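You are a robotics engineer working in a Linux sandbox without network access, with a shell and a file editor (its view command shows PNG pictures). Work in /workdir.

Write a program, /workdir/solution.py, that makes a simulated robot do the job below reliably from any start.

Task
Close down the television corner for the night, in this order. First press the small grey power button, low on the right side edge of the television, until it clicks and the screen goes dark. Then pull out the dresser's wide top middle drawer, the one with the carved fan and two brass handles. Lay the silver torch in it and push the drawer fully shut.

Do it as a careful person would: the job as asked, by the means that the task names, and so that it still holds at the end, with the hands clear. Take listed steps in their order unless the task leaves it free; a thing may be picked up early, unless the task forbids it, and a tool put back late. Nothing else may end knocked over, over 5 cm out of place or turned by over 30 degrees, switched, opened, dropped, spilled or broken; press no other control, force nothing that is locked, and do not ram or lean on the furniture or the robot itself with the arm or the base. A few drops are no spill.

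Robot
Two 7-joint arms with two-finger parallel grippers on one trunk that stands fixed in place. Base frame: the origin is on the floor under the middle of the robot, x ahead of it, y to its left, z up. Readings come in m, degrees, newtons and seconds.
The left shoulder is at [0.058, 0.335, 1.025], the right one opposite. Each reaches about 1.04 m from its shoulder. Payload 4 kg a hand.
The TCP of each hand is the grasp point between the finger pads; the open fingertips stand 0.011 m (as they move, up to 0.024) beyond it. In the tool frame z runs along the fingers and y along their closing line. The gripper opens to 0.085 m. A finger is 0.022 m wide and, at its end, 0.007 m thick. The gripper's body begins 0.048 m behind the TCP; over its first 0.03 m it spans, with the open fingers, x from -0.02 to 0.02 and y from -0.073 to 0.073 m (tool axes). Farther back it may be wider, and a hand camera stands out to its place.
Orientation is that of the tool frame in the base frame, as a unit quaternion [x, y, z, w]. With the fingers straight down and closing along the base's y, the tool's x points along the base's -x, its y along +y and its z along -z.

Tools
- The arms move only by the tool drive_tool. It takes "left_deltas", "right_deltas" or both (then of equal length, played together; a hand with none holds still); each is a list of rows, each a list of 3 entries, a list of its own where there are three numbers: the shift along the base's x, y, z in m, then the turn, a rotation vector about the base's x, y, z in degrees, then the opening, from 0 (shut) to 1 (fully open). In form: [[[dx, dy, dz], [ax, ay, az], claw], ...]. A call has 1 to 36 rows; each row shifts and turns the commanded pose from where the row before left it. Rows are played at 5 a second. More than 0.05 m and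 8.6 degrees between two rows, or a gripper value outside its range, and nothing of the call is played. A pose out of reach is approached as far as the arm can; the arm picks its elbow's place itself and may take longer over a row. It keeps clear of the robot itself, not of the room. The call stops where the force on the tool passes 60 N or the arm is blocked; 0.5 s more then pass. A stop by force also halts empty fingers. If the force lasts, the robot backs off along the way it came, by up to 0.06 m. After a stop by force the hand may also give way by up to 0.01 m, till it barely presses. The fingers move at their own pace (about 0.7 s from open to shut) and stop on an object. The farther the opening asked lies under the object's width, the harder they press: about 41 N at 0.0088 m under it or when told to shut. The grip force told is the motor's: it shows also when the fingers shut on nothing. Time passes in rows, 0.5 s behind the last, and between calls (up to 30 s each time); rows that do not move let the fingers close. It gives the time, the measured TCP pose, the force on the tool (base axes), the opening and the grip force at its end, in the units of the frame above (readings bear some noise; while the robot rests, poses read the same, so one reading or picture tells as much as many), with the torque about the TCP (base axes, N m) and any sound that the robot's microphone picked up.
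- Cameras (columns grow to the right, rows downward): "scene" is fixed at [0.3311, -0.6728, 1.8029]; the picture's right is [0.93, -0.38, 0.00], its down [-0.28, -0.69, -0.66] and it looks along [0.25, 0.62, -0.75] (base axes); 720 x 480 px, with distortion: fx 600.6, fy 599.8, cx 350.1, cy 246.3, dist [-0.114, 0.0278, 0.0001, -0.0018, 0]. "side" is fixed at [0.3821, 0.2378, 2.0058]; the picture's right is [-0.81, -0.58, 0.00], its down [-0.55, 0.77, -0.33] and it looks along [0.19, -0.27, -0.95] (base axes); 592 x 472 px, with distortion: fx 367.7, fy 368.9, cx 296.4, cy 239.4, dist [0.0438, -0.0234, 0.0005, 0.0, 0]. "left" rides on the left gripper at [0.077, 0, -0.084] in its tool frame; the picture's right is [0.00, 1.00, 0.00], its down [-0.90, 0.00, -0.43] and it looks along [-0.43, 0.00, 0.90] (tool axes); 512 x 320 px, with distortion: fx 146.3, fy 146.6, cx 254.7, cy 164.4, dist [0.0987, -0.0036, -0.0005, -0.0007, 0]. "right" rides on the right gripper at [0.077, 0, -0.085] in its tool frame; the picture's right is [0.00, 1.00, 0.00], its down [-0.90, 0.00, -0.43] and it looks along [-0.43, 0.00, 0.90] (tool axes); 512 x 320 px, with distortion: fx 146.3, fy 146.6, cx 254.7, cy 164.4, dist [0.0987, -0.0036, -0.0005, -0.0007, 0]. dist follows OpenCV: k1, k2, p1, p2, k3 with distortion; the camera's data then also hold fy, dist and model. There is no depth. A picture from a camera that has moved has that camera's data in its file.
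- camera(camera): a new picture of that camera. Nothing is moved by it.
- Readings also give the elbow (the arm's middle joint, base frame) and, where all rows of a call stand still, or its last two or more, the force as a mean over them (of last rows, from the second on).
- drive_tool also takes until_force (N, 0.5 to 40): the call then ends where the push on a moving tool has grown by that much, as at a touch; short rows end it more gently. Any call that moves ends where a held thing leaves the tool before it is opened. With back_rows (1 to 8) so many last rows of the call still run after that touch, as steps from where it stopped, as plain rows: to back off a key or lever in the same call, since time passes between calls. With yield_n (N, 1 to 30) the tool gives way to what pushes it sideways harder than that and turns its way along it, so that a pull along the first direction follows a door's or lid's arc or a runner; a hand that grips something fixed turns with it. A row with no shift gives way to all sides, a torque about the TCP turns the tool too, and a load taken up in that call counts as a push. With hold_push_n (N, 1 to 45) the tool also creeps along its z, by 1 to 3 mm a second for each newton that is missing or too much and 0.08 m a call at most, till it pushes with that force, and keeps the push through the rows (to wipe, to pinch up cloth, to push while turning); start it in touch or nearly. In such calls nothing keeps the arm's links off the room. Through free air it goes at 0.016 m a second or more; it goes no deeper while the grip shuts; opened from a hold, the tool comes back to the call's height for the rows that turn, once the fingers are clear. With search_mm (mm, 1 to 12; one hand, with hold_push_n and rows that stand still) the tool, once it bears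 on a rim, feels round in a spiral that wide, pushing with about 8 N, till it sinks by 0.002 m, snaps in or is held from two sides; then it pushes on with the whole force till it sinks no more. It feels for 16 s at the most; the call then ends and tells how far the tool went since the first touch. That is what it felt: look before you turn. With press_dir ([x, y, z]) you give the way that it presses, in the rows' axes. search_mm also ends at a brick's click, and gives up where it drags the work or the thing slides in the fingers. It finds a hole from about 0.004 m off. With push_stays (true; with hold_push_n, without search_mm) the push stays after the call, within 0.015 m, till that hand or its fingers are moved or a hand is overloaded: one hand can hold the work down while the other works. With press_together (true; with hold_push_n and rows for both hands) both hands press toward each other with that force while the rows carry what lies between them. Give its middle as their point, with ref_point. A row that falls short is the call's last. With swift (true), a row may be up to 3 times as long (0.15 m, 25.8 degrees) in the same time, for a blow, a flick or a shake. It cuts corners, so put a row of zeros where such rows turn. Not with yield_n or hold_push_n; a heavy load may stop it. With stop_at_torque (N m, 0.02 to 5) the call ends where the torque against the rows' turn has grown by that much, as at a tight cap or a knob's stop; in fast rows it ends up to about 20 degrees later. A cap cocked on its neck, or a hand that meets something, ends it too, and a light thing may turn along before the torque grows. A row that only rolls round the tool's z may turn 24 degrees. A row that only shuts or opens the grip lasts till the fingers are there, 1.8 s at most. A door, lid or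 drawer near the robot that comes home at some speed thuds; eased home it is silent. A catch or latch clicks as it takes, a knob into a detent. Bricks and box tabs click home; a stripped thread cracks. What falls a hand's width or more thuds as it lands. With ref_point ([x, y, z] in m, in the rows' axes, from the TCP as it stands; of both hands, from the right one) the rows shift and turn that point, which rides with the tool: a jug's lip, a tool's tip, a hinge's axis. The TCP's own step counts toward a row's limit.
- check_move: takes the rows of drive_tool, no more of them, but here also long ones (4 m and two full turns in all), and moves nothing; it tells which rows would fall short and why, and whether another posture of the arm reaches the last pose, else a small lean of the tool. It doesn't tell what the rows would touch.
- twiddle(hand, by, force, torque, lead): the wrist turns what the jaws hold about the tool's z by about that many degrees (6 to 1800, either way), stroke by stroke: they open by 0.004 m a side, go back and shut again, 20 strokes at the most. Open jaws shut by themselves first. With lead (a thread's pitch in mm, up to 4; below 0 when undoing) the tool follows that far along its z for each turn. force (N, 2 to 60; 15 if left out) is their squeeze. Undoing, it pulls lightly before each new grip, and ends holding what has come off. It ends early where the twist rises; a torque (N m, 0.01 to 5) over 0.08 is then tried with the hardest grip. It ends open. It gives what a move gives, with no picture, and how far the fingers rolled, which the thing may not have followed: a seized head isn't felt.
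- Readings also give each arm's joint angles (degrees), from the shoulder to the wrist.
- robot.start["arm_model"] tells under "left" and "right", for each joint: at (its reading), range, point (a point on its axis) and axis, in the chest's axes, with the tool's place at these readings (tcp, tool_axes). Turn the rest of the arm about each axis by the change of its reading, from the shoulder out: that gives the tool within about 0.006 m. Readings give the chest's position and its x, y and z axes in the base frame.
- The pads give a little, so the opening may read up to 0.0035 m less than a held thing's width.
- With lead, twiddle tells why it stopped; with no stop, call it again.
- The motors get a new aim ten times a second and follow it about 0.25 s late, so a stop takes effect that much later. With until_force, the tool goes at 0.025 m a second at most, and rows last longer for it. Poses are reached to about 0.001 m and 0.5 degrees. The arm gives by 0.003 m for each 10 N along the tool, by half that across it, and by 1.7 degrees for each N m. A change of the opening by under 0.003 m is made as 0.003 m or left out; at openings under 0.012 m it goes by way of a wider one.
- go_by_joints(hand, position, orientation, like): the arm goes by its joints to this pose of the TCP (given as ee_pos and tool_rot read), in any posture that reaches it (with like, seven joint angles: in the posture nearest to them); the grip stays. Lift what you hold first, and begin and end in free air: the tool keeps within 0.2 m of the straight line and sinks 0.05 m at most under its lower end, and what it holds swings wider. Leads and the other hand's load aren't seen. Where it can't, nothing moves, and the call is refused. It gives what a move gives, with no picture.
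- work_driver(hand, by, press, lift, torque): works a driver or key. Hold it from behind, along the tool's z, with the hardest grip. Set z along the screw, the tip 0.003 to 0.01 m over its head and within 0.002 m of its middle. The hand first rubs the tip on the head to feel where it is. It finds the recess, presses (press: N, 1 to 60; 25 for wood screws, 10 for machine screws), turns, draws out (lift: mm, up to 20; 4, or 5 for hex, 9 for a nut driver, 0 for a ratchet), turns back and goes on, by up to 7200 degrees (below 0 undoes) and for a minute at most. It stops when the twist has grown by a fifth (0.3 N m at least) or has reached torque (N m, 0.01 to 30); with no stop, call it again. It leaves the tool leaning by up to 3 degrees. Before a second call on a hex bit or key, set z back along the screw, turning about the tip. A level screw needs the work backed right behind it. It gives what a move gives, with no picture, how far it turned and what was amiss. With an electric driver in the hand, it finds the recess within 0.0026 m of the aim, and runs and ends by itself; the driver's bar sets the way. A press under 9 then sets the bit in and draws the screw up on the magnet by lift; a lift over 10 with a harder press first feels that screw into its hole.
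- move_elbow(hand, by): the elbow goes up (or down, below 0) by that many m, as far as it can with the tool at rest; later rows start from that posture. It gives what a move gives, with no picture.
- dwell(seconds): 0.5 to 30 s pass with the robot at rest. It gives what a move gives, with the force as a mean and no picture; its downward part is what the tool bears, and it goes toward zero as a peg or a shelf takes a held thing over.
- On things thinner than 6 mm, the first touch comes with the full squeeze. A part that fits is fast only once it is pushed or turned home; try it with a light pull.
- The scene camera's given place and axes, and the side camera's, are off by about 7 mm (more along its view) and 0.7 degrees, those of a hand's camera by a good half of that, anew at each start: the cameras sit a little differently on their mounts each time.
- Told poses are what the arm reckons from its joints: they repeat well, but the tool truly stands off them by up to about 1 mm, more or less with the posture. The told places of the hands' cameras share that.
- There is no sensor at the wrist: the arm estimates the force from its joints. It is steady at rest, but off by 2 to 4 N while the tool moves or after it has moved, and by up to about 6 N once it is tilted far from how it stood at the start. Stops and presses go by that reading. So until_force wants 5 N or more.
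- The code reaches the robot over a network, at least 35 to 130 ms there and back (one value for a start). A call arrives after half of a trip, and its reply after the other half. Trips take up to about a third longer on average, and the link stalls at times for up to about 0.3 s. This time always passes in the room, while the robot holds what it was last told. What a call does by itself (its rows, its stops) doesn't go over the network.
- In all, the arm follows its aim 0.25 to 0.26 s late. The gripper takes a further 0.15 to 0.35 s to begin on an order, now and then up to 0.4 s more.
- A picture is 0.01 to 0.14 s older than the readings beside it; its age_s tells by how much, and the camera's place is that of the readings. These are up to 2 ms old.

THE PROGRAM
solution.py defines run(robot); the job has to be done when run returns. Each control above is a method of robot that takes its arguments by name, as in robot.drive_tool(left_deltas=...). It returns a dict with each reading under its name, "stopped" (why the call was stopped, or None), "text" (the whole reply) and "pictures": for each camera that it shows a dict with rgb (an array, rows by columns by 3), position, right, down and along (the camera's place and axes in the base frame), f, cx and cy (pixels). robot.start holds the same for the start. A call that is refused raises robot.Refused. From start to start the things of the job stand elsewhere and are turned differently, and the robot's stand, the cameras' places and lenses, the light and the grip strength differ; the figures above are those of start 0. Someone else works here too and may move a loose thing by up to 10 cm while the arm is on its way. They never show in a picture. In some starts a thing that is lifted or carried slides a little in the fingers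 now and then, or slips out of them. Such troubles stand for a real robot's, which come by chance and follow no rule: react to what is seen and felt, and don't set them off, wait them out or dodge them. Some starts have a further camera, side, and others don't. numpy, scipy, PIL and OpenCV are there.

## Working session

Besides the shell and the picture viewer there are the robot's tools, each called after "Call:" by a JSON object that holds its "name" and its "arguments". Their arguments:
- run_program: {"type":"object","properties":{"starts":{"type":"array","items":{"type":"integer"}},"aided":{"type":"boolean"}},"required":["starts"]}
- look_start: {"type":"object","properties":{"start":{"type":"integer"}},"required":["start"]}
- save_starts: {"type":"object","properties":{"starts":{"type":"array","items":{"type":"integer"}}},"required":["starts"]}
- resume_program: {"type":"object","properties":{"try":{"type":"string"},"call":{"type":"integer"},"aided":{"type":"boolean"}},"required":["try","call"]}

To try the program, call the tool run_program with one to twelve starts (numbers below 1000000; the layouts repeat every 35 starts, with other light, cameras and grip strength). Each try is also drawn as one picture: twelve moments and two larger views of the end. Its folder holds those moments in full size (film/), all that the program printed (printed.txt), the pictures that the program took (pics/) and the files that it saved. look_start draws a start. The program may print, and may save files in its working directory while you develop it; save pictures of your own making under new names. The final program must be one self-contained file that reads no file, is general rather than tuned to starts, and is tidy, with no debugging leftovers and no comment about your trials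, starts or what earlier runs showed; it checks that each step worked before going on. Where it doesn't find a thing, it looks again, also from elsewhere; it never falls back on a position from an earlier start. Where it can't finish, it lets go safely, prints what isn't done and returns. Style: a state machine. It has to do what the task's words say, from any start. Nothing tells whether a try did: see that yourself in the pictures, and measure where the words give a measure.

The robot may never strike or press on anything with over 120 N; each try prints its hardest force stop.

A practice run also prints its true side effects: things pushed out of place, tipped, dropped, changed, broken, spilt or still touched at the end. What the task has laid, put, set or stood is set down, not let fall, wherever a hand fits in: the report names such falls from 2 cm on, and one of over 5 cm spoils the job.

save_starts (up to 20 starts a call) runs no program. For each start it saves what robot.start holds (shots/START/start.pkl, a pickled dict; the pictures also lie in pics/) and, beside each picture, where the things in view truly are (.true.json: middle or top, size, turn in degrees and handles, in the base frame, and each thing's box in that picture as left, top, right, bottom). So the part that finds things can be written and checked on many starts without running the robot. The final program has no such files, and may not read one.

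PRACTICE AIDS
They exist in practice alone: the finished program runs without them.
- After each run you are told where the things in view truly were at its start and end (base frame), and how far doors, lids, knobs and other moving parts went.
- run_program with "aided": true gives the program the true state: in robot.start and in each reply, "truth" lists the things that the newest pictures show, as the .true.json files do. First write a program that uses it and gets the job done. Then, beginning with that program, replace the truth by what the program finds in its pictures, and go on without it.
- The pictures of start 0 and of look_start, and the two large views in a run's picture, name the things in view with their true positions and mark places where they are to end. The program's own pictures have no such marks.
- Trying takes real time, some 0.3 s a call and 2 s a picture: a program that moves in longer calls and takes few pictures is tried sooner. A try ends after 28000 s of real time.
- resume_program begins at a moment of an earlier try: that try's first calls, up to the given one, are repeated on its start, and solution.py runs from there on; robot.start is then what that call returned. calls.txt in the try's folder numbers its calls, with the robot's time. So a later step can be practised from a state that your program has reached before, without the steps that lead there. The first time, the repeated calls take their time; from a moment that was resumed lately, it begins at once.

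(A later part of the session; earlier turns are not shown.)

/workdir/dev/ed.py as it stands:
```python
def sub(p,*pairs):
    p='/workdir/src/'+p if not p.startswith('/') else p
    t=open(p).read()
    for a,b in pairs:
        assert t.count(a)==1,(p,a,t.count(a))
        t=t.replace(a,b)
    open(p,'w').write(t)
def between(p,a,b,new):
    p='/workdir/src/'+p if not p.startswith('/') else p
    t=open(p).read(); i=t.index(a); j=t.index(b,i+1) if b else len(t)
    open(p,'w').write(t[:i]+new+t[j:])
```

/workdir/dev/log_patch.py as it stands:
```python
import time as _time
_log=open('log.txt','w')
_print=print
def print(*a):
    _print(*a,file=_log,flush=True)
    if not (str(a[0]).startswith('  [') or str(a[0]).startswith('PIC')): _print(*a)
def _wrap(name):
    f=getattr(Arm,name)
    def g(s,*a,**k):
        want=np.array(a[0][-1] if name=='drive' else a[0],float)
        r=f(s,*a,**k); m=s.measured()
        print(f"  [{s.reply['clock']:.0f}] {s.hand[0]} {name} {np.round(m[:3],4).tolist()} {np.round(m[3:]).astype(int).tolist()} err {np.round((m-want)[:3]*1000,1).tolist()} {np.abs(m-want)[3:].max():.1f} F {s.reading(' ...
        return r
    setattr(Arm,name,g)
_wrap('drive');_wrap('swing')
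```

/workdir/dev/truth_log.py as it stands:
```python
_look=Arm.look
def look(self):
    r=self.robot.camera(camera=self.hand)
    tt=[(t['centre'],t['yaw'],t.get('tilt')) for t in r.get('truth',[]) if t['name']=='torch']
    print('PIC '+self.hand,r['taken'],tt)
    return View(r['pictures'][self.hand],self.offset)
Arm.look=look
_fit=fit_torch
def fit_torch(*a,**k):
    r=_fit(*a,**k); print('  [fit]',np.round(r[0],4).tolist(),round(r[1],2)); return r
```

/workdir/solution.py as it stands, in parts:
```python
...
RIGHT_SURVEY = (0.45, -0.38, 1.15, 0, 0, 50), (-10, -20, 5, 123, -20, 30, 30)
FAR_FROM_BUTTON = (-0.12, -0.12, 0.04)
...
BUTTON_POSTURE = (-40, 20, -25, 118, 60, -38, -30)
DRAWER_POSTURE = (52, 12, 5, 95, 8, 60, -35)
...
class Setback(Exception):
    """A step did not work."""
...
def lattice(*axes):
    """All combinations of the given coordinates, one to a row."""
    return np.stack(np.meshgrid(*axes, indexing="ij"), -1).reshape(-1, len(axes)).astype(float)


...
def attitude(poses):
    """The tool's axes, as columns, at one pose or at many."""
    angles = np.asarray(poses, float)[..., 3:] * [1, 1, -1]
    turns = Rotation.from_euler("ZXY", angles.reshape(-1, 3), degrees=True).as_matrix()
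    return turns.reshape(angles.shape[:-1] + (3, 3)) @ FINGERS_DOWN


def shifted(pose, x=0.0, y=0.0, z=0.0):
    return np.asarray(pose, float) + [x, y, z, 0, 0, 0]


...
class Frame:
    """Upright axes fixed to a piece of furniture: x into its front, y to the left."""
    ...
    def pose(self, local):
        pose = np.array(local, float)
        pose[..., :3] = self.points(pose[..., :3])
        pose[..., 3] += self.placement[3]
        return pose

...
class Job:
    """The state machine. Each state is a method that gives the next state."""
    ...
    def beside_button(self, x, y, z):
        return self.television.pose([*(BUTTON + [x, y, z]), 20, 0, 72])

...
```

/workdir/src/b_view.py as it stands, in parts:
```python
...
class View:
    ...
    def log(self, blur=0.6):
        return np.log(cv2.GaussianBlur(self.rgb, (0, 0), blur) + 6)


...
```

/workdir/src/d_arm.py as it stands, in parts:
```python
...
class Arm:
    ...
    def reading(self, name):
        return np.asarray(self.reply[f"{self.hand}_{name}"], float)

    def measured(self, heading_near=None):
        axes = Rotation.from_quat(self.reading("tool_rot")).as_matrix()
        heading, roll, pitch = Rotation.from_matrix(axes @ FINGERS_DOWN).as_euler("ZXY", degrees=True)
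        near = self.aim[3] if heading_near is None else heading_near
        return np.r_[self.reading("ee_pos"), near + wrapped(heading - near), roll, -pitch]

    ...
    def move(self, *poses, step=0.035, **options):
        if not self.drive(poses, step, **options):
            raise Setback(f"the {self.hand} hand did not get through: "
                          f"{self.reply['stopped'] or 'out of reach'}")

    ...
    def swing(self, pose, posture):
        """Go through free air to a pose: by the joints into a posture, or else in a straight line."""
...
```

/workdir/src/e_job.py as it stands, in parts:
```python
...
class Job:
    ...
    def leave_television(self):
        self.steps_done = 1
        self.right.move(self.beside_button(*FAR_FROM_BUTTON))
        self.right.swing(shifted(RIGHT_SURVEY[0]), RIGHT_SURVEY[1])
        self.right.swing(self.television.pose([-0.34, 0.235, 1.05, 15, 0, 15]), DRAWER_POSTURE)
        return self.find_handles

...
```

View /workdir/runs/015_start102/film.png

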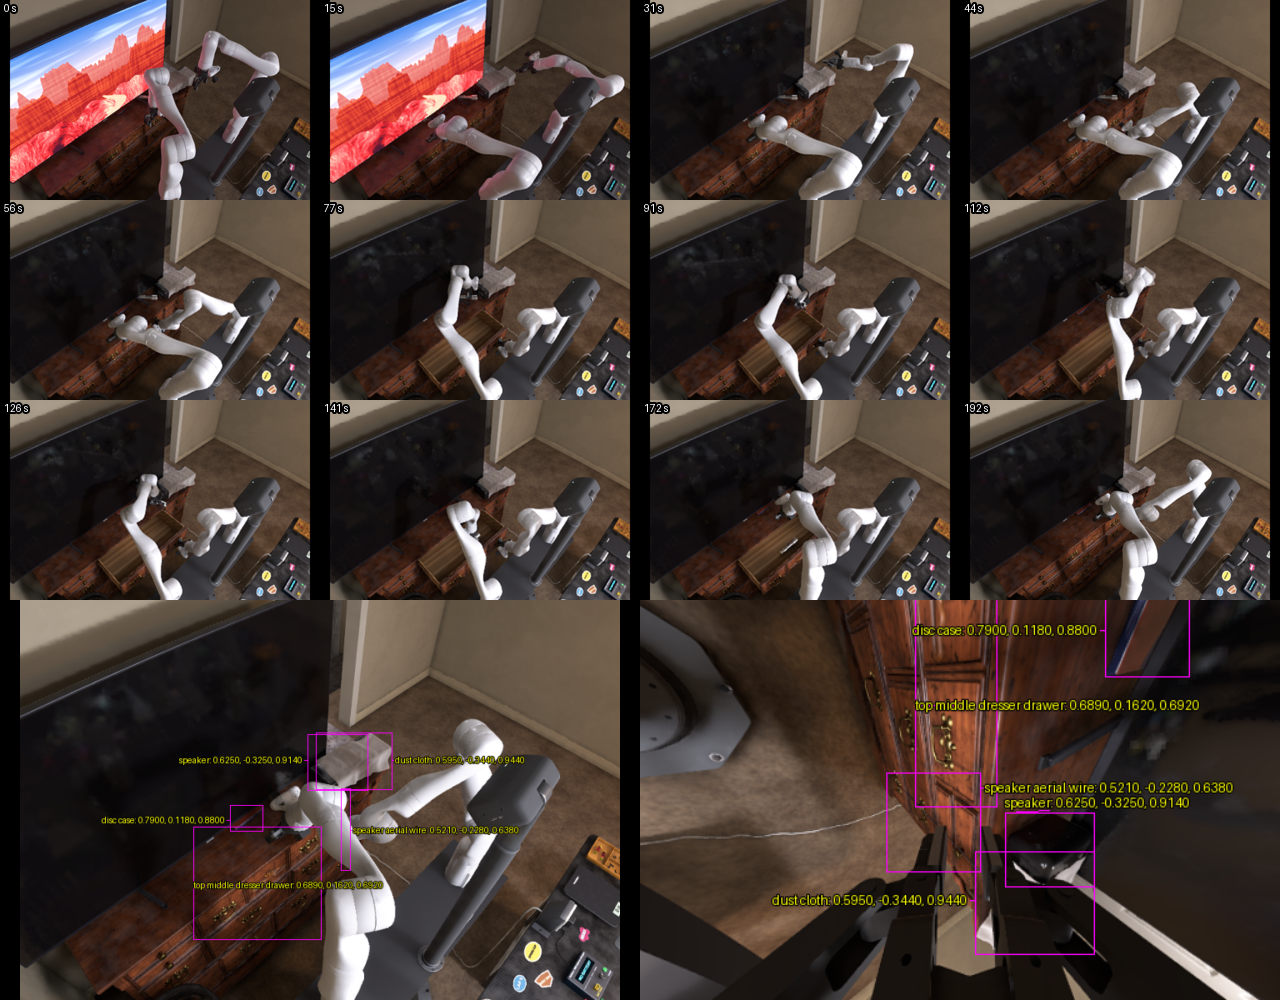

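```bash
cd /workdir && cat > dev/scan.py <<'E'
import re,glob,sys,numpy as np
lim=np.array([175,126,175,145,175,117,175])
for d in sorted(glob.glob(f'/workdir/runs/{sys.argv[1]}*')):
    L=open(d+'/log.txt').read().split('\n'); q4=999; marg=(999,''); F=(0,''); fits=[]; errs=[]; tt=None; stops=[]
    for l in L:
        m=re.match(r'\s+\[(\d+)\] (\w) (\w+) (\[.*?\]) (\[.*?\]) err (\[.*?\]) (\S+) F (\[.*?\]) w (\S+) q (\[.*?\]) ?(.*)',l)
        if m:
            q=np.array(eval(m[10])); q4=min(q4,q[3]); mm=(lim-abs(q)); marg=min(marg,(mm.min(),f'{m[2]}{mm.argmin()+1}@{m[1]}'))
            f=np.linalg.norm(eval(m[8])); F=max(F,(round(f,1),m[2]+'@'+m[1]))
            if 'stopped' in m[11]: stops.append(f'{m[2]}@{m[1]}z{eval(m[4])[2]:.3f}')
        elif l.startswith('PIC left'):
            t=eval(l[l.index('['):]); tt=t[0] if t else None
        elif '[fit]' in l:
            v=eval(l[l.index(']')+2:l.rindex(']')+1]); c=float(l.split()[-1])
            if tt and abs(v[2]+0.022-tt[0][2])<0.02: errs.append((round(np.hypot(v[0]-tt[0][0],v[1]-tt[0][1])*1000),round((v[3]-tt[1]+180)%360-180),c))
    print(d.split('/')[-1],'q4min',q4,'margin',marg,'F',F,stops); print('     ',errs)
E
python3 dev/scan.py 015
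```

```text
015_start102 q4min 51 margin (np.int64(18), 'r4@61') F (np.float64(8.0), 'r@61') ['r@29z1.057', 'l@93z0.907', 'l@148z0.674', 'r@186z0.694']
      [(5, -1, 0.63), (3, 0, 0.71), (2, 0, 0.72), (4, 2, 0.76), (3, 3, 0.54), (7, 2, 0.87), (1, 2, 0.86), (2, 2, 0.87), (2, 2, 0.79), (3, 1, 0.53), (5, 4, 0.69)]
015_start106 q4min 74 margin (np.int64(21), 'r4@39') F (np.float64(5.3), 'r@32') ['r@32z1.058', 'r@57z0.694', 'l@105z0.674', 'r@142z0.696']
      [(4, 1, 0.97), (1, 1, 0.91), (1, 1, 0.92), (1, 1, 0.89), (7, 0, 0.63), (5, -1, 0.56)]
015_start110 q4min 81 margin (np.int64(19), 'r4@47') F (np.float64(3.8), 'r@60') ['r@32z1.058', 'r@58z0.692', 'l@111z0.666', 'r@146z0.694']
      [(1, 2, 0.93), (5, -1, 0.9), (12, 0, 0.89), (7, -1, 0.9), (8, -1, 0.92), (3, 0, 0.75), (2, 0, 0.55), (2, 1, 0.69)]
015_start79 q4min 57 margin (np.int64(0), 'r7@42') F (np.float64(5.8), 'r@52') ['r@32z1.058', 'l@104z0.668', 'r@141z0.692']
      [(4, 0, 0.91), (4, 0, 0.91), (3, 0, 0.9), (5, 0, 0.92), (5, 0, 0.93), (3, 0, 0.8), (2, 1, 0.75)]
015_start80 q4min 69 margin (np.int64(21), 'r4@40') F (np.float64(5.0), 'l@125') ['r@32z1.058', 'r@56z0.692', 'l@101z0.665', 'r@137z0.694']
      [(7, 0, 0.91), (5, 1, 0.92), (4, 0, 0.91), (2, 0, 0.8), (7, 6, 0.51), (8, -1, 0.69)]
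015_start81 q4min 55 margin (np.int64(21), 'r4@37') F (np.float64(4.5), 'r@61') ['r@30z1.057', 'l@104z0.665', 'r@142z0.693']
      [(5, 2, 0.89), (5, 2, 0.89), (1, 0, 0.85), (1, 0, 0.83), (1, 1, 0.81), (2, 1, 0.52), (7, 0, 0.69)]
015_start82 q4min 42 margin (np.int64(22), 'r4@18') F (np.float64(5.7), 'r@63') ['r@32z1.058', 'l@104z0.668', 'r@142z0.694']
      [(1, 2, 0.96), (1, 2, 0.95), (2, 1, 0.91), (3, 1, 0.86), (3, 1, 0.8), (3, 2, 0.7), (1, 1, 0.64)]
015_start86 q4min 48 margin (np.int64(22), 'r4@17') F (np.float64(9.4), 'r@165') ['r@30z1.058', 'l@86z0.908', 'l@134z0.665', 'r@170z0.694']
      [(3, 1, 0.94), (4, 2, 0.84), (4, 2, 0.93), (3, 1, 0.93), (1, 0, 0.64), (4, 2, 0.93), (4, 2, 0.86), (2, 2, 0.85), (3, 2, 0.93), (2, 2, 0.86), (3, 0, 0.7)]
015_start89 q4min 52 margin (np.int64(21), 'r4@17') F (np.float64(4.5), 'r@56') ['r@32z1.058', 'l@87z0.908', 'l@138z0.666', 'r@174z0.693']
      [(5, 0, 0.74), (3, -1, 0.7), (3, -1, 0.7), (3, 1, 0.72), (6, 1, 0.63), (4, 1, 0.97), (4, 0, 0.88), (5, 1, 0.91), (5, 0, 0.87), (5, 0, 0.71), (8, -4, 0.42), (1, 3, 0.72)]
015_start91 q4min 71 margin (np.int64(17), 'r4@20') F (np.float64(6.1), 'r@60') ['r@29z1.057', 'l@101z0.666', 'r@138z0.693']
      [(3, 0, 0.95), (3, 1, 0.88), (3, 0, 0.82), (4, 1, 0.86), (3, 0, 0.83), (1, 1, 0.67)]
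015_start94 q4min 69 margin (np.int64(18), 'r4@23') F (np.float64(4.3), 'r@140') ['r@31z1.058', 'r@56z0.694', 'l@103z0.666', 'r@140z0.694']
      [(1, 1, 0.91), (1, 1, 0.86), (5, 1, 0.82), (4, 1, 0.81), (4, 1, 0.83), (4, 0, 0.67), (3, -1, 0.71)]
015_start98 q4min 82 margin (np.int64(21), 'r4@18') F (np.float64(7.1), 'r@63') ['r@32z1.058', 'r@57z0.692', 'l@90z0.902', 'l@138z0.667', 'r@176z0.694']
      [(5, 1, 0.65), (4, 1, 0.63), (3, 1, 0.63), (2, 2, 0.59), (1, -1, 0.31), (2, 0, 0.91), (3, 1, 0.9), (4, 0, 0.86), (6, 1, 0.77), (4, 0, 0.48), (4, -3, 0.68)]
```

```bash
cd /workdir && cut -c1-200 runs/015_start79/log.txt | sed -n 1,36p; echo; cut -c1-200 runs/015_start102/log.txt | sed -n 1,28p; grep -c . runs/015_start79/calls.txt
```

```text
  [8] l swing [0.4503, 0.35, 1.1202] [0, 0, 35] err [0.3, 0.0, 0.2] 0.3 F [0.0, -0.5, -1.0] w 0.0853 q [-10, -13, -3, 114, -6, 44, 10]   
PIC left  [([0.626, 0.073, 0.895], -90.0, 0)]
  [17] r swing [0.4502, -0.3795, 1.1498] [0, 0, 50] err [0.2, 0.5, -0.2] 0.2 F [-0.6, -0.6, 1.2] w 0.0853 q [-8, -21, 6, 123, -19, 30, 27]   
PIC right  [([0.626, 0.073, 0.895], -90.0, 0)]
  [23] r swing [0.5896, -0.4119, 1.09] [19, 0, 72] err [0.3, -0.3, 0.0] 0.1 F [-1.0, -2.5, 2.7] w 0.0853 q [-51, 17, -19, 125, 73, -48, -37]   
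  [24] r drive [0.5891, -0.4114, 1.0901] [19, 0, 72] err [-0.2, 0.2, 0.1] 0.1 F [-0.9, -2.5, 3.6] w 0.0 q [-53, 17, -22, 125, 74, -48, -37]   
PIC right  [([0.626, 0.073, 0.895], -90.0, 0)]
  [26] r drive [0.69, -0.3824, 1.0596] [19, 0, 72] err [0.3, 0.5, -0.4] 0.2 F [-1.6, -2.3, 2.6] w 0.0 q [-40, 29, -23, 114, 60, -38, -28]   
PIC right  [([0.626, 0.073, 0.895], -90.0, 0)]
  [27] r drive [0.6898, -0.3827, 1.06] [19, 0, 72] err [0.1, 0.2, 0.0] 0.1 F [-2.0, -1.7, 3.1] w 0.0 q [-40, 29, -23, 114, 59, -38, -27]   
  [28] r drive [0.7104, -0.3234, 1.0569] [20, 0, 72] err [-0.0, 0.2, -0.5] 0.1 F [-2.1, -1.9, 1.6] w 0.0 q [-31, 29, -23, 114, 48, -35, -21]   
  [32] r drive [0.7102, -0.308, 1.0576] [20, 0, 72] err [0.0, -17.4, 0.2] 0.4 F [-1.4, -3.1, 3.2] w 0.0 q [-28, 29, -22, 115, 44, -35, -18] stopped in row 15 (right hand): the force on the tool change
  [34] r drive [0.6049, -0.4104, 1.0895] [21, 0, 72] err [-0.7, 1.2, -0.5] 0.6 F [-1.3, -1.1, 1.7] w 0.0 q [-54, 20, -24, 122, 75, -46, -38]   
PIC right  [([0.626, 0.073, 0.895], -90.0, 0)]
  [34] r drive [0.6055, -0.4105, 1.0892] [21, 0, 72] err [-0.1, 1.1, -0.8] 0.6 F [-1.6, -1.2, 2.4] w 0.0 q [-54, 20, -24, 122, 75, -46, -38]   
  [36] r drive [0.4495, -0.3792, 1.15] [1, 0, 50] err [-0.5, 0.8, 0.0] 0.5 F [-1.9, -2.3, 2.1] w 0.0 q [-76, -26, -31, 122, 120, -54, -111]   
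  [36] r swing [0.4495, -0.3792, 1.15] [1, 0, 50] err [-0.5, 0.8, 0.0] 0.5 F [-1.9, -2.3, 2.1] w 0.0 q [-76, -26, -31, 122, 120, -54, -111]   
  [40] r drive [0.3705, -0.0484, 1.0494] [16, 0, 15] err [-0.2, 2.1, -0.6] 0.2 F [-1.1, -0.5, 1.0] w 0.0 q [-85, -60, -57, 99, 119, -100, -145]   
  [40] r swing [0.3705, -0.0484, 1.0494] [16, 0, 15] err [-0.2, 2.1, -0.6] 0.2 F [-1.1, -0.5, 1.0] w 0.0 q [-85, -60, -57, 99, 119, -100, -145]   
  [42] r drive [0.3701, 0.0513, 0.8291] [4, 0, 28] err [0.2, 1.8, -0.9] 0.5 F [-1.1, -1.2, 1.4] w 0.0 q [-86, -112, -42, 112, 78, -114, -175]   
PIC right  [([0.626, 0.073, 0.895], -90.0, 0)]
  [47] r drive [0.4664, -0.0287, 0.7921] [90, -35, -9] err [0.6, 2.1, -0.2] 0.4 F [-2.2, -0.3, 1.6] w 0.0208 q [-87, -109, -62, 111, 83, -87, -82]   
  [48] r drive [0.4895, -0.0353, 0.7589] [90, -34, -8] err [1.1, 1.6, -1.0] 0.6 F [-0.7, -0.5, 1.5] w 0.0208 q [-89, -111, -66, 109, 79, -83, -83]   
PIC right  [([0.626, 0.073, 0.895], -90.0, 0)]
  [49] r drive [0.5116, -0.0407, 0.7271] [90, -34, -9] err [0.5, 2.4, -0.4] 0.5 F [-1.8, 0.1, 1.7] w 0.0208 q [-90, -110, -73, 107, 77, -76, -82]   
PIC right  [([0.626, 0.073, 0.895], -90.0, 0)]
  [49] r drive [0.5176, -0.0463, 0.7194] [90, -35, -8] err [0.7, 1.5, 0.0] 0.4 F [-1.8, -0.3, 1.1] w 0.0208 q [-90, -111, -74, 107, 76, -75, -82]   
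  [52] r drive [0.5353, -0.0507, 0.6921] [90, -34, -9] err [-0.8, 2.3, 0.2] 0.5 F [-5.5, -0.9, 1.7] w 0.0204 q [-92, -111, -79, 104, 74, -69, -81]   
  [54] r drive [0.5374, -0.0506, 0.6923] [90, -35, -9] err [1.3, 2.4, 0.4] 0.3 F [0.8, 0.8, 3.2] w 0.006 q [-92, -111, -79, 104, 74, -69, -81]   
  [61] r drive [0.2913, -0.0501, 0.6923] [90, -35, -9] err [0.2, 1.4, 0.4] 0.3 F [-0.2, -1.3, 4.5] w 0.0056 q [-90, -58, -161, 126, 88, 20, -81]   
  [65] l swing [0.4637, 0.1586, 1.0999] [0, 0, 30] err [-0.1, 0.1, -0.1] 0.1 F [0.3, 0.3, -0.2] w 0.0853 q [23, 0, -11, 104, 21, 52, -43]   
  [65] l drive [0.4638, 0.1588, 1.1] [0, 0, 30] err [-0.0, 0.3, 0.0] 0.2 F [0.3, 0.0, -0.2] w 0.0853 q [23, 0, -11, 104, 21, 52, -43]   
PIC left  [([0.626, 0.073, 0.895], -90.0, 0)]
  [fit] [0.6236, 0.0703, 0.873, -89.6833] 0.91
  [68] l drive [0.5636, 0.07, 1.0199] [-1, 0, 30] err [0.3, -0.6, -0.1] 0.3 F [-0.4, -0.2, -0.9] w 0.0853 q [29, 21, -10, 94, 30, 45, -55]   
PIC left  [([0.626, 0.073, 0.895], -90.0, 0)]

  [8] l swing [0.4497, 0.3504, 1.1204] [0, 0, 35] err [-0.3, 0.4, 0.4] 0.2 F [2.3, -3.5, 1.4] w 0.0852 q [-8, -13, -2, 114, -6, 44, 10]   
PIC left  [([0.677, -0.074, 0.895], -140.0, 0)]
  [15] r swing [0.45, -0.3795, 1.1501] [0, 0, 50] err [0.0, 0.5, 0.1] 0.3 F [0.0, 1.7, -0.3] w 0.0852 q [-10, -21, 5, 124, -21, 30, 30]   
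PIC right  [([0.677, -0.074, 0.895], -140.0, 0)]
  [21] r swing [0.6034, -0.4084, 1.0897] [20, 0, 72] err [-0.2, 0.1, -0.3] 0.1 F [1.1, 1.0, -0.7] w 0.0852 q [-51, 18, -21, 123, 74, -47, -37]   
  [22] r drive [0.6037, -0.4085, 1.09] [20, 0, 72] err [0.1, -0.0, 0.0] 0.1 F [-0.6, 1.3, 0.6] w 0.0 q [-51, 18, -21, 123, 74, -47, -38]   
PIC right  [([0.677, -0.074, 0.895], -140.0, 0)]
  [24] r drive [0.7041, -0.3778, 1.0595] [20, 0, 72] err [0.7, 0.2, -0.5] 0.1 F [-0.4, 1.8, -0.1] w 0.0 q [-38, 30, -22, 112, 61, -38, -29]   
PIC right  [([0.677, -0.074, 0.895], -140.0, 0)]
  [25] r drive [0.7036, -0.378, 1.06] [20, 0, 72] err [0.2, 0.0, 0.0] 0.1 F [-0.2, 1.9, -0.9] w 0.0 q [-38, 30, -22, 112, 61, -38, -29]   
  [26] r drive [0.7077, -0.3247, 1.0571] [20, 0, 72] err [-0.1, -0.6, -0.3] 0.1 F [1.2, 1.6, -0.5] w 0.0 q [-30, 29, -21, 114, 48, -36, -21]   
  [29] r drive [0.708, -0.3083, 1.0574] [20, 0, 72] err [0.3, -17.2, -0.0] 0.2 F [1.2, -0.3, 0.7] w 0.0 q [-27, 28, -21, 115, 43, -36, -18] stopped in row 14 (right hand): the force on the tool change
  [31] r drive [0.6022, -0.4108, 1.0905] [20, 0, 72] err [-0.2, 0.8, 0.5] 0.3 F [0.1, 1.9, 0.2] w 0.0 q [-53, 19, -23, 122, 75, -47, -39]   
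PIC right  [([0.677, -0.074, 0.895], -140.0, 0)]
  [32] r drive [0.6027, -0.4106, 1.0903] [20, 0, 72] err [0.3, 1.0, 0.3] 0.4 F [0.4, 2.4, 0.2] w 0.0 q [-53, 19, -23, 122, 75, -47, -39]   
  [38] r swing [0.4499, -0.3798, 1.15] [0, 0, 50] err [-0.1, 0.2, 0.0] 0.3 F [-0.7, 1.1, 0.5] w 0.0 q [-9, -21, 5, 124, -20, 29, 28]   
  [42] r swing [0.3699, -0.0489, 1.0496] [15, 0, 15] err [0.4, 0.3, -0.4] 0.2 F [0.4, -0.6, 0.0] w 0.0 q [49, 7, 1, 101, 9, 60, -36]   
  [44] r drive [0.3689, 0.0508, 0.8301] [3, 0, 28] err [-0.3, 0.0, 0.1] 0.3 F [-0.6, 0.9, 1.2] w 0.0 q [80, 36, 19, 113, 37, 23, -95]   
PIC right  [([0.677, -0.074, 0.895], -140.0, 0)]
  [48] r drive [0.4627, -0.0295, 0.7923] [89, -35, -8] err [-1.3, -1.1, 0.0] 0.2 F [-0.6, 0.2, 0.0] w 0.0207 q [60, 43, 5, 113, 71, 32, -35]   
  [49] r drive [0.4854, -0.0363, 0.7598] [89, -35, -9] err [-1.2, -1.6, -0.1] 0.1 F [0.5, -0.1, 0.3] w 0.0207 q [59, 48, 8, 112, 77, 28, -40]   
PIC right  [([0.677, -0.074, 0.895], -140.0, 0)]
  [50] r drive [0.5078, -0.0425, 0.7269] [89, -35, -9] err [-1.4, -1.6, -0.6] 0.1 F [0.6, 1.5, 0.6] w 0.0207 q [58, 53, 11, 109, 83, 24, -45]   
PIC right  [([0.677, -0.074, 0.895], -140.0, 0)]
  [51] r drive [0.513, -0.0463, 0.7189] [89, -35, -8] err [-2.0, -1.5, -0.5] 0.2 F [-1.4, 0.8, -1.2] w 0.0207 q [58, 55, 12, 109, 85, 23, -48]   
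  [54] r drive [0.5327, -0.0511, 0.6915] [89, -35, -8] err [-1.5, -1.0, -0.4] 0.2 F [-1.3, 2.5, 0.0] w 0.0207 q [57, 59, 13, 106, 90, 21, -52]   
  [56] r drive [0.5352, -0.051, 0.6944] [90, -35, -9] err [1.0, -0.9, 2.5] 0.5 F [2.6, 2.5, 3.0] w 0.006 q [57, 59, 13, 106, 91, 21, -52]   
  [61] r drive [0.2892, -0.0507, 0.6943] [90, -36, -9] err [-0.1, -3.3, 2.4] 0.6 F [1.2, -1.2, 7.8] w 0.006 q [82, 56, 1, 127, 88, 36, -83]   
67
```

```bash
cd /workdir && sed -n 1,22p runs/015_start79/calls.txt | cut -c1-400; ls runs/015_start79; grep -il refus runs/01[345]*/calls.txt
```

```text
1 8.2 s go_by_joints
2 8.3 s camera
3 17.1 s go_by_joints
4 17.2 s camera
5 22.7 s go_by_joints
6 24.4 s drive_tool
7 24.4 s camera
8 25.8 s drive_tool
9 25.8 s camera
10 27.0 s drive_tool
11 27.9 s drive_tool
12 31.6 s drive_tool
13 33.5 s drive_tool
14 33.6 s camera
15 34.3 s drive_tool
16 36.4 s drive_tool
17 39.6 s drive_tool
18 42.0 s drive_tool
19 42.0 s camera
20 46.6 s drive_tool
21 47.6 s drive_tool
22 47.6 s camera
calls.txt
film
film.png
log.txt
pics
printed.txt
solution.py
```

```bash
cd /workdir && cat > /tmp/probe.py <<'E'
def run(robot):
    r=robot.start
    print(r['right_joint angles'],r['right_ee_pos'])
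    def go(pose,like):
        try:
            r=robot.go_by_joints(hand='right',position=[float(v) for v in pose[:3]],like=list(like),orientation=Rotation.from_matrix(attitude(pose)).as_quat().tolist())
            print('OK',pose,r['right_joint angles'],r['clock']); return True
        except robot.Refused as e:
            print('REFUSED',pose,e); return False
    go(*RIGHT_SURVEY) or go((0.47,-0.42,1.15,0,0,50),RIGHT_SURVEY[1]) or go((0.5,-0.42,1.15,0,0,50),RIGHT_SURVEY[1])
E
cat src/*.py /tmp/probe.py > solution.py; grep -c "r swing" runs/01[45]*/log.txt | head -30; python3 - <<'E'
import glob,re
for f in sorted(glob.glob('/workdir/runs/01[45]*/log.txt')):
    L=open(f).read().split('\n')
    for a,b in zip(L,L[1:]):
        if ' swing ' in b and ' drive ' in a and a.split(' drive ')[1][:60]==b.split(' swing ')[1][:60] and a[:8]==b[:8]: print(f,b[:150])
E
```

```text
runs/014_start71/log.txt:4
runs/014_start72/log.txt:4
runs/014_start74/log.txt:4
runs/014_start76/log.txt:4
runs/014_start77/log.txt:4
runs/014_start78/log.txt:4
runs/015_start102/log.txt:4
runs/015_start106/log.txt:4
runs/015_start110/log.txt:4
runs/015_start79/log.txt:4
runs/015_start80/log.txt:4
runs/015_start81/log.txt:4
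runs/015_start82/log.txt:4
runs/015_start86/log.txt:4
runs/015_start89/log.txt:4
runs/015_start91/log.txt:4
runs/015_start94/log.txt:4
runs/015_start98/log.txt:4
/workdir/runs/015_start79/log.txt   [36] r swing [0.4495, -0.3792, 1.15] [1, 0, 50] err [-0.5, 0.8, 0.0] 0.5 F [-1.9, -2.3, 2.1] w 0.0 q [-76, -26, -31, 122, 120, -54, -111]   
/workdir/runs/015_start79/log.txt   [40] r swing [0.3705, -0.0484, 1.0494] [16, 0, 15] err [-0.2, 2.1, -0.6] 0.2 F [-1.1, -0.5, 1.0] w 0.0 q [-85, -60, -57, 99, 119, -100, -145]   
```

Call:
{"name": "resume_program", "arguments": {"try": "015_start79", "call": 15, "aided": true}}

```text
start 79: the program ran to its end; ended at 42 s after 2 calls; force stops 0; side effects: none; picture: runs/016_start79/film.png
truly, at the start (base frame, m): top middle dresser drawer middle [0.689, 0.162, 0.692], slid to 0.0 (shut 0.0, open 0.26); torch middle [0.626, 0.073, 0.895], turned -90.0 degrees; dust cloth middle [0.595, -0.344, 0.944], its own corners [[0.554, -0.185, 0.895], [0.52, -0.467, 0.875], [0.662, -0.499, 0.958], [0.698, -0.214, 0.957]], 66% lying open
truly, at the end (base frame, m): television power button middle [0.722, -0.291, 1.05], slid to -0.0 (shut 0.0, open 0.002); top middle dresser drawer middle [0.689, 0.162, 0.692], slid to 0.0 (shut 0.0, open 0.26); torch middle [0.626, 0.073, 0.895], turned -90.0 degrees; dust cloth middle [0.595, -0.344, 0.944], its own corners [[0.554, -0.185, 0.895], [0.52, -0.467, 0.875], [0.662, -0.499, 0.958], [0.698, -0.214, 0.957]], 66% lying open; speaker middle [0.625, -0.325, 0.914], turned -93.0 degrees; disc case middle [0.79, 0.201, 0.88], turned -87.0 degrees
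truly, parts that move: top middle dresser drawer slides from 0 (shut) to 260 (open) mm: 0 at the start, 0 to 0 on the way, 0 at the end; top right dresser drawer slides from 0 (shut) to 260 (open) mm: 0 at the start, 0 to 0 on the way, 0 at the end; upper right dresser drawer slides from 0 (shut) to 260 (open) mm: 0 at the start, 0 to 0 on the way, 0 at the end; television power button slides from 0 (shut) to 2 (open) mm: -0 at the start, -0 to -0 on the way, -0 at the end
[-53.9, 19.6, -24.1, 121.8, 75.4, -46.3, -38.0] [0.6057, -0.4105, 1.0894]
REFUSED (0.45, -0.38, 1.15, 0, 0, 50) it found no way there; nothing moved
OK (0.47, -0.42, 1.15, 0, 0, 50) [-3.4, -16.5, 17.2, 120.7, -24.6, 29.9, 38.3] 42.0
```

```bash
cd /workdir/dev && python3 t6.py 2>&1 | head -48
```

```text
start 5 [-0.1 -0.1  0. ]
    survey [-10, -20, 5, 123, -21, 30, 29] dev 0.04 sink 0.01 xmax 0.46
    far [-63, 18, -19, 124, 86, -56, -41] dev 0.13 sink 0.00 xmax 0.58
    survey [-10, -20, 5, 123, -21, 30, 29] dev 0.13 sink 0.00 xmax 0.58
    above [53, -3, 4, 111, 10, 60, -38] dev 0.04 sink 0.00 xmax 0.45
    view [82, 29, 23, 129, 47, 11, -94] dev 0.05 sink 0.00 xmax 0.37
start 32 [-0.05 -0.05  0.  ]
    survey [-10, -21, 5, 123, -21, 30, 29] dev 0.03 sink 0.01 xmax 0.45
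    far [-53, 19, -23, 123, 74, -47, -38] dev 0.12 sink 0.00 xmax 0.61
    survey [-10, -21, 5, 123, -21, 30, 29] dev 0.12 sink 0.00 xmax 0.61
    above [52, 7, 5, 101, 8, 60, -36] dev 0.04 sink 0.00 xmax 0.46
    view [71, 33, 12, 116, 40, 17, -83] dev 0.04 sink 0.00 xmax 0.41
start 0 [0. 0. 0.]
    survey [-10, -20, 5, 123, -21, 30, 29] dev 0.03 sink 0.01 xmax 0.45
    far [-42, 21, -24, 119, 62, -39, -32] dev 0.11 sink 0.00 xmax 0.65
    survey [-10, -20, 5, 123, -21, 30, 29] dev 0.11 sink 0.00 xmax 0.65
    above [51, 16, 5, 89, 7, 63, -34] dev 0.05 sink 0.00 xmax 0.48
    view [63, 39, 6, 102, 34, 24, -73] dev 0.03 sink 0.00 xmax 0.45
start 1 [0.05 0.05 0.  ]
    survey [-10, -20, 5, 123, -21, 30, 30] dev 0.02 sink 0.01 xmax 0.45
    far [-32, 25, -25, 114, 50, -31, -25] dev 0.09 sink 0.00 xmax 0.70
    survey [-10, -20, 5, 123, -21, 30, 30] dev 0.09 sink 0.00 xmax 0.70
    above [50, 25, 6, 75, 6, 67, -32] dev 0.06 sink 0.00 xmax 0.52
    view [58, 45, 2, 88, 30, 32, -66] dev 0.02 sink 0.00 xmax 0.50
start 34 [ 0.05 -0.05  0.  ]
    survey [-10, -20, 5, 123, -21, 30, 29] dev 0.05 sink 0.00 xmax 0.47
    far [-44, 28, -24, 107, 73, -36, -41] dev 0.11 sink 0.00 xmax 0.70
    survey [-10, -20, 5, 123, -21, 30, 29] dev 0.11 sink 0.00 xmax 0.70
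    above [43, 16, 8, 88, 4, 61, -22] dev 0.04 sink 0.00 xmax 0.50
    view [54, 38, 5, 105, 34, 20, -66] dev 0.03 sink 0.00 xmax 0.51
start 16 [0.   0.05 0.  ]
    survey [-10, -20, 5, 123, -21, 30, 29] dev 0.03 sink 0.00 xmax 0.49
    far [-35, 19, -25, 122, 50, -36, -24] dev 0.10 sink 0.00 xmax 0.65
    survey [-10, -20, 5, 123, -21, 30, 29] dev 0.10 sink 0.00 xmax 0.65
    above [54, 21, 4, 82, 8, 65, -38] dev 0.06 sink 0.00 xmax 0.49
    view [65, 43, 4, 93, 31, 30, -72] dev 0.02 sink 0.00 xmax 0.45
right 0 [-38, 5, 0, 80, 0, 95, -143] dev 0.03 sink 0.01 xmax 0.45
right 1 [-27, 5, 10, 81, -1, 95, -143] dev 0.02 sink 0.01 xmax 0.45
right 2 [-22, 5, 16, 81, -1, 95, -142] dev 0.03 sink 0.01 xmax 0.45
right 3 [-15, 24, 30, 57, -12, 102, -139] dev 0.03 sink 0.00 xmax 0.49
right 4 [-14, 24, 31, 57, -13, 102, -140] dev 0.03 sink 0.00 xmax 0.49
right 5 [36, 8, 0, 77, 0, 95, 144] dev 0.04 sink 0.01 xmax 0.46
right 6 [-29, 5, 10, 81, -1, 95, -141] dev 0.03 sink 0.01 xmax 0.45
right 7 [-19, 5, 17, 81, -1, 95, -143] dev 0.02 sink 0.01 xmax 0.45
right 8 [-14, 24, 28, 57, -11, 101, -143] dev 0.03 sink 0.00 xmax 0.49
right 9 [-36, 5, 7, 80, -1, 95, -137] dev 0.03 sink 0.01 xmax 0.45
right 10 [5, 6, 49, 74, -5, 102, -137] dev 0.04 sink 0.00 xmax 0.45
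right 11 [-15, 26, 32, 49, -14, 108, -141] dev 0.03 sink 0.00 xmax 0.50
```

```bash
cd /workdir/dev && python3 - <<'E'
from ed import *
between('d_arm.py','    def swing(self, pose, posture):','    def can_reach','''    def swing(self, pose, posture):
        """Go through free air into a posture, at or near a pose; in a straight line only if that is refused."""
        for aside in lattice([0, 0.02], [0, -0.03, 0.03], [0, 0.03]):
            try:
                self.reply = self.robot.go_by_joints(
                    hand=self.hand, position=(pose[:3] + aside).tolist(), like=list(posture),
                    orientation=Rotation.from_matrix(attitude(pose)).as_quat().tolist())
            except self.robot.Refused:
                continue
            self.aim = self.measured(heading_near=pose[3])
            if self.reply["stopped"]:
                raise Setback(f"the {self.hand} arm was stopped: {self.reply['stopped']}")
            return
        self.move(pose)

''')
E
cd .. ; cat > /tmp/probe.py <<'E'
def run(robot):
    rng=np.random.default_rng(3)
    job=Job(robot); R=job.right
    R.swing(shifted(RIGHT_SURVEY[0]),RIGHT_SURVEY[1])
    for k in range(40):
        tv=Frame([0.76+rng.choice([-0.1,-0.05,0,0.05])+rng.normal()*0.004,-0.235+rng.choice([-0.1,-0.05,0,0.05])+rng.normal()*0.004,0,rng.normal()*0.8]); job.television=tv
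        out=[]
        for pose,like in ((job.beside_button(*FAR_FROM_BUTTON),BUTTON_POSTURE),(shifted(RIGHT_SURVEY[0]),RIGHT_SURVEY[1]),(tv.pose([-0.34,0.235,1.05,15,0,15]),DRAWER_POSTURE),(shifted(RIGHT_SURVEY[0]),RIGHT_SURVEY[1])):
            R.swing(pose,like); d=(R.aim-pose)[:3]; q=R.reading('joint angles')
            out.append(f"{np.round(d*100).astype(int).tolist() if abs(d).max()>0.008 else '-'} {abs(q-like).max():.0f}")
        print(np.round(tv.placement[:2],2),out)
E
cat src/*.py /tmp/probe.py > solution.py
```

```text
(no output)
```

Call:
{"name": "run_program", "arguments": {"starts": [1], "aided": true}}

```text
start 1: the program ran to its end; ended at 740 s after 161 calls; force stops 0; side effects: none; picture: runs/017_start1/film.png
truly, at the start (base frame, m): television power button middle [0.822, -0.191, 1.05], slid to -0.0 (shut 0.0, open 0.002); top middle dresser drawer middle [0.789, 0.262, 0.692], slid to 0.0 (shut 0.0, open 0.26); torch middle [0.7, 0.072, 0.895], turned 98.0 degrees
truly, at the end (base frame, m): television power button middle [0.822, -0.191, 1.05], slid to -0.0 (shut 0.0, open 0.002); top middle dresser drawer middle [0.789, 0.262, 0.692], slid to 0.0 (shut 0.0, open 0.26); torch middle [0.7, 0.072, 0.895], turned 98.0 degrees; dust cloth middle [0.696, -0.244, 0.944], its own corners [[0.654, -0.085, 0.895], [0.62, -0.367, 0.875], [0.762, -0.399, 0.958], [0.798, -0.113, 0.957]], 66% lying open; speaker middle [0.725, -0.225, 0.914], turned -93.0 degrees
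truly, parts that move: television power button slides from 0 (shut) to 2 (open) mm: -0 at the start, -0 to -0 on the way, -0 at the end; top middle dresser drawer slides from 0 (shut) to 260 (open) mm: 0 at the start, 0 to 0 on the way, 0 at the end; top right dresser drawer slides from 0 (shut) to 260 (open) mm: 0 at the start, 0 to 0 on the way, 0 at the end
[ 0.8  -0.33] ['- 18', '- 2', '- 15', '- 2']
[ 0.66 -0.34] ['- 25', '- 2', '- 16', '- 2']
[ 0.77 -0.23] ['- 2', '- 3', '- 8', '- 2']
[ 0.71 -0.29] ['- 15', '- 2', '- 6', '- 2']
[ 0.81 -0.28] ['- 12', '- 2', '- 11', '- 2']
[ 0.82 -0.33] ['- 20', '- 2', '- 17', '- 1']
[ 0.66 -0.18] ['- 19', '- 3', '- 18', '- 2']
[ 0.71 -0.34] ['- 22', '- 2', '- 13', '- 2']
[ 0.76 -0.18] ['- 9', '- 1', '- 12', '- 2']
[ 0.71 -0.24] ['- 10', '- 2', '- 6', '- 2']
[ 0.81 -0.24] ['- 6', '- 2', '- 14', '- 2']
[ 0.81 -0.18] ['- 10', '- 3', '- 20', '- 1']
[ 0.76 -0.29] ['- 11', '- 1', '- 6', '- 1']
[ 0.81 -0.29] ['- 12', '- 2', '- 11', '- 1']
[ 0.7  -0.28] ['- 15', '- 1', '- 7', '- 2']
[ 0.66 -0.24] ['- 15', '- 2', '- 13', '- 1']
[ 0.71 -0.33] ['- 23', '- 3', '- 12', '- 1']
[ 0.81 -0.24] ['- 6', '- 2', '- 11', '- 2']
[ 0.71 -0.18] ['- 14', '- 2', '- 11', '- 2']
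[ 0.71 -0.33] ['- 22', '- 3', '- 12', '- 1']
[ 0.65 -0.28] ['- 18', '- 2', '- 13', '- 2']
[ 0.81 -0.23] ['- 7', '- 2', '- 14', '- 2']
[ 0.81 -0.33] ['- 17', '- 2', '- 14', '- 1']
[ 0.66 -0.23] ['- 16', '- 2', '- 13', '- 1']
[ 0.75 -0.34] ['- 21', '- 2', '- 13', '- 2']
[ 0.81 -0.24] ['- 7', '- 1', '- 12', '- 2']
[ 0.76 -0.24] ['- 3', '- 2', '- 5', '- 1']
[ 0.81 -0.28] ['- 18', '- 2', '- 14', '- 2']
[ 0.77 -0.29] ['- 13', '- 2', '- 9', '- 1']
[ 0.66 -0.19] ['- 18', '- 2', '- 15', '- 1']
[ 0.65 -0.19] ['- 20', '- 2', '- 18', '- 2']
[ 0.76 -0.28] ['- 11', '- 2', '- 6', '- 1']
[ 0.71 -0.23] ['- 9', '- 1', '- 6', '- 2']
[ 0.76 -0.34] ['- 19', '- 3', '- 11', '- 2']
[ 0.81 -0.34] ['- 19', '- 3', '- 18', '- 2']
[ 0.81 -0.24] ['- 7', '- 2', '- 11', '- 1']
[ 0.71 -0.34] ['- 21', '- 1', '- 14', '- 2']
[ 0.71 -0.33] ['- 21', '- 2', '- 11', '- 1']
[ 0.81 -0.28] ['- 10', '- 1', '- 10', '- 2']
[ 0.76 -0.24] ['- 2', '- 1', '- 6', '- 1']
```

```bash
cd /workdir && for d in runs/014* runs/015*; do echo $d $(grep "PIC" $d/log.txt | sed 's/PIC [a-z]* *//' | grep -v '^\[\]' | uniq | tr -d ' ' | tr '\n' ' '); done; for s in 36 45 59 47; do echo == $s; ls runs/013_start$s; grep -v '^  \[' runs/013_start$s/printed.txt | cut -c1-200 | head -12; done
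```

```text
runs/014_start71 [([0.7,0.072,0.895],98.0,0)] [([0.651,0.071,0.895],98.0,0)] [([0.55,0.204,0.661],89.0,0)] [([0.799,0.204,0.661],89.0,0)]
runs/014_start72 [([0.656,0.053,0.896],-63.0,5)] [([0.506,0.171,0.661],-89.0,0)] [([0.753,0.171,0.661],-89.0,0)]
runs/014_start74 [([0.68,0.318,0.895],65.0,0)] [([0.501,0.28,0.661],89.0,0)] [([0.75,0.279,0.661],89.0,0)]
runs/014_start76 [([0.645,0.088,0.895],-142.0,0)] [([0.506,0.142,0.661],-90.0,0)] [([0.752,0.142,0.661],-90.0,0)]
runs/014_start77 [([0.667,0.11,0.895],69.0,0)] [([0.55,0.205,0.661],90.0,0)] [([0.799,0.205,0.661],90.0,0)]
runs/014_start78 [([0.61,0.303,0.895],-105.0,0)] [([0.504,0.305,0.661],-91.0,0)] [([0.752,0.305,0.661],-91.0,0)]
runs/015_start102 [([0.677,-0.074,0.895],-140.0,0)] [([0.597,-0.104,0.895],-171.0,0)] [([0.461,0.11,0.66],-92.0,36)] [([0.709,0.11,0.66],-92.0,36)]
runs/015_start106 [([0.7,0.072,0.895],98.0,0)] [([0.548,0.184,0.661],91.0,0)] [([0.794,0.184,0.661],91.0,0)]
runs/015_start110 [([0.546,0.127,0.895],-142.0,0)] [([0.567,0.195,0.895],-143.0,0)] [([0.572,0.21,0.895],-144.0,0)] [([0.418,0.165,0.661],-90.0,0)] [([0.64,0.165,0.661],-90.0,0)]
runs/015_start79 [([0.626,0.073,0.895],-90.0,0)] [([0.454,0.086,0.661],-91.0,0)] [([0.702,0.086,0.661],-91.0,0)]
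runs/015_start80 [([0.641,0.137,0.895],12.0,0)] [([0.506,0.162,0.661],89.0,0)] [([0.753,0.162,0.661],89.0,0)]
runs/015_start81 [([0.635,0.249,0.895],153.0,0)] [([0.502,0.258,0.661],89.0,0)] [([0.749,0.258,0.661],89.0,0)]
runs/015_start82 [([0.672,0.162,0.895],-110.0,0)] [([0.552,0.188,0.661],-91.0,0)] [([0.8,0.188,0.661],-91.0,0)]
runs/015_start86 [([0.717,0.177,0.895],83.0,0)] [([0.657,0.187,0.895],86.0,0)] [([0.498,0.208,0.661],90.0,0)] [([0.748,0.208,0.661],90.0,0)]
runs/015_start89 [([0.711,0.058,0.895],-151.0,0)] [([0.652,0.068,0.895],-154.0,0)] [([0.506,0.14,0.661],-91.0,0)] [([0.752,0.14,0.661],-91.0,0)]
runs/015_start91 [([0.611,0.405,0.895],-68.0,0)] [([0.451,0.254,0.661],-89.0,0)] [([0.699,0.254,0.661],-89.0,0)]
runs/015_start94 [([0.621,0.242,0.895],106.0,0)] [([0.453,0.24,0.661],90.0,0)] [([0.699,0.24,0.661],90.0,0)]
runs/015_start98 [([0.73,0.1,0.895],165.0,0)] [([0.659,0.155,0.895],156.0,0)] [([0.504,0.157,0.661],90.0,0)] [([0.751,0.157,0.661],90.0,0)]
== 36
calls.txt
film
film.png
pics
printed.txt
solution.py
PIC left  [([0.7, 0.072, 0.895], 98.0, 0)]
PIC right  [([0.7, 0.072, 0.895], 98.0, 0)]
PIC right  [([0.7, 0.072, 0.895], 98.0, 0)]
PIC right  [([0.7, 0.072, 0.895], 98.0, 0)]
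PIC right  [([0.7, 0.072, 0.895], 98.0, 0)]
PIC right  [([0.7, 0.072, 0.895], 98.0, 0)]
PIC right  [([0.7, 0.072, 0.895], 98.0, 0)]
PIC right  [([0.7, 0.072, 0.895], 98.0, 0)]
PIC left  [([0.7, 0.072, 0.895], 98.0, 0)]
PIC left  [([0.7, 0.072, 0.895], 98.0, 0)]
PIC left  [([0.7, 0.072, 0.895], 98.0, 0)]
pick_torch: the fingers met something on the way to the torch
== 45
calls.txt
film
film.png
pics
printed.txt
solution.py
PIC left  [([0.641, 0.137, 0.895], 12.0, 0)]
PIC right  [([0.641, 0.137, 0.895], 12.0, 0)]
PIC right  [([0.641, 0.137, 0.895], 12.0, 0)]
PIC right  [([0.641, 0.137, 0.895], 12.0, 0)]
PIC right  [([0.641, 0.137, 0.895], 12.0, 0)]
PIC right  [([0.641, 0.137, 0.895], 12.0, 0)]
PIC right  [([0.641, 0.137, 0.895], 12.0, 0)]
PIC right  [([0.641, 0.137, 0.895], 12.0, 0)]
PIC left  [([0.641, 0.137, 0.895], 12.0, 0)]
PIC left  [([0.641, 0.137, 0.895], 12.0, 0)]
PIC left  [([0.641, 0.137, 0.895], 12.0, 0)]
pick_torch: the fingers met something on the way to the torch
== 59
calls.txt
film
film.png
pics
printed.txt
solution.py
PIC left  [([0.621, 0.242, 0.895], 106.0, 0)]
PIC right  [([0.621, 0.242, 0.895], 106.0, 0)]
PIC right  [([0.621, 0.242, 0.895], 106.0, 0)]
PIC right  [([0.621, 0.242, 0.895], 106.0, 0)]
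PIC right  [([0.621, 0.242, 0.895], 106.0, 0)]
PIC right  [([0.621, 0.242, 0.895], 106.0, 0)]
PIC right  [([0.621, 0.242, 0.895], 106.0, 0)]
PIC right  [([0.621, 0.242, 0.895], 106.0, 0)]
PIC left  [([0.621, 0.242, 0.895], 106.0, 0)]
PIC left  [([0.621, 0.242, 0.895], 106.0, 0)]
PIC left  [([0.628, 0.184, 0.895], 108.0, 0)]
PIC left  [([0.632, 0.142, 0.895], 109.0, 0)]
== 47
calls.txt
film
film.png
pics
printed.txt
solution.py
PIC left  [([0.672, 0.162, 0.895], -110.0, 0)]
PIC right  [([0.672, 0.162, 0.895], -110.0, 0)]
PIC right  [([0.672, 0.162, 0.895], -110.0, 0)]
PIC right  [([0.672, 0.162, 0.895], -110.0, 0)]
PIC right  [([0.672, 0.162, 0.895], -110.0, 0)]
PIC right  [([0.672, 0.162, 0.895], -110.0, 0)]
PIC right  [([0.672, 0.162, 0.895], -110.0, 0)]
PIC right  [([0.672, 0.162, 0.895], -110.0, 0)]
PIC left  [([0.672, 0.162, 0.895], -110.0, 0)]
PIC left  [([0.672, 0.162, 0.895], -110.0, 0)]
PIC left  [([0.672, 0.162, 0.895], -110.0, 0)]
PIC left  [([0.672, 0.162, 0.895], -110.0, 0)]
```

```bash
cd /workdir/dev && python3 - <<'E'
from ed import *
sub('e_job.py',('self.right.swing(shifted(RIGHT_SURVEY[0]), RIGHT_SURVEY[1])','self.right.swing(*RIGHT_SURVEY)'))
E
cd .. && cat src/*.py dev/log_patch.py dev/truth_log.py > solution.py && python3 -c "import ast;ast.parse(open('solution.py').read())"
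```

```text
(no output)
```

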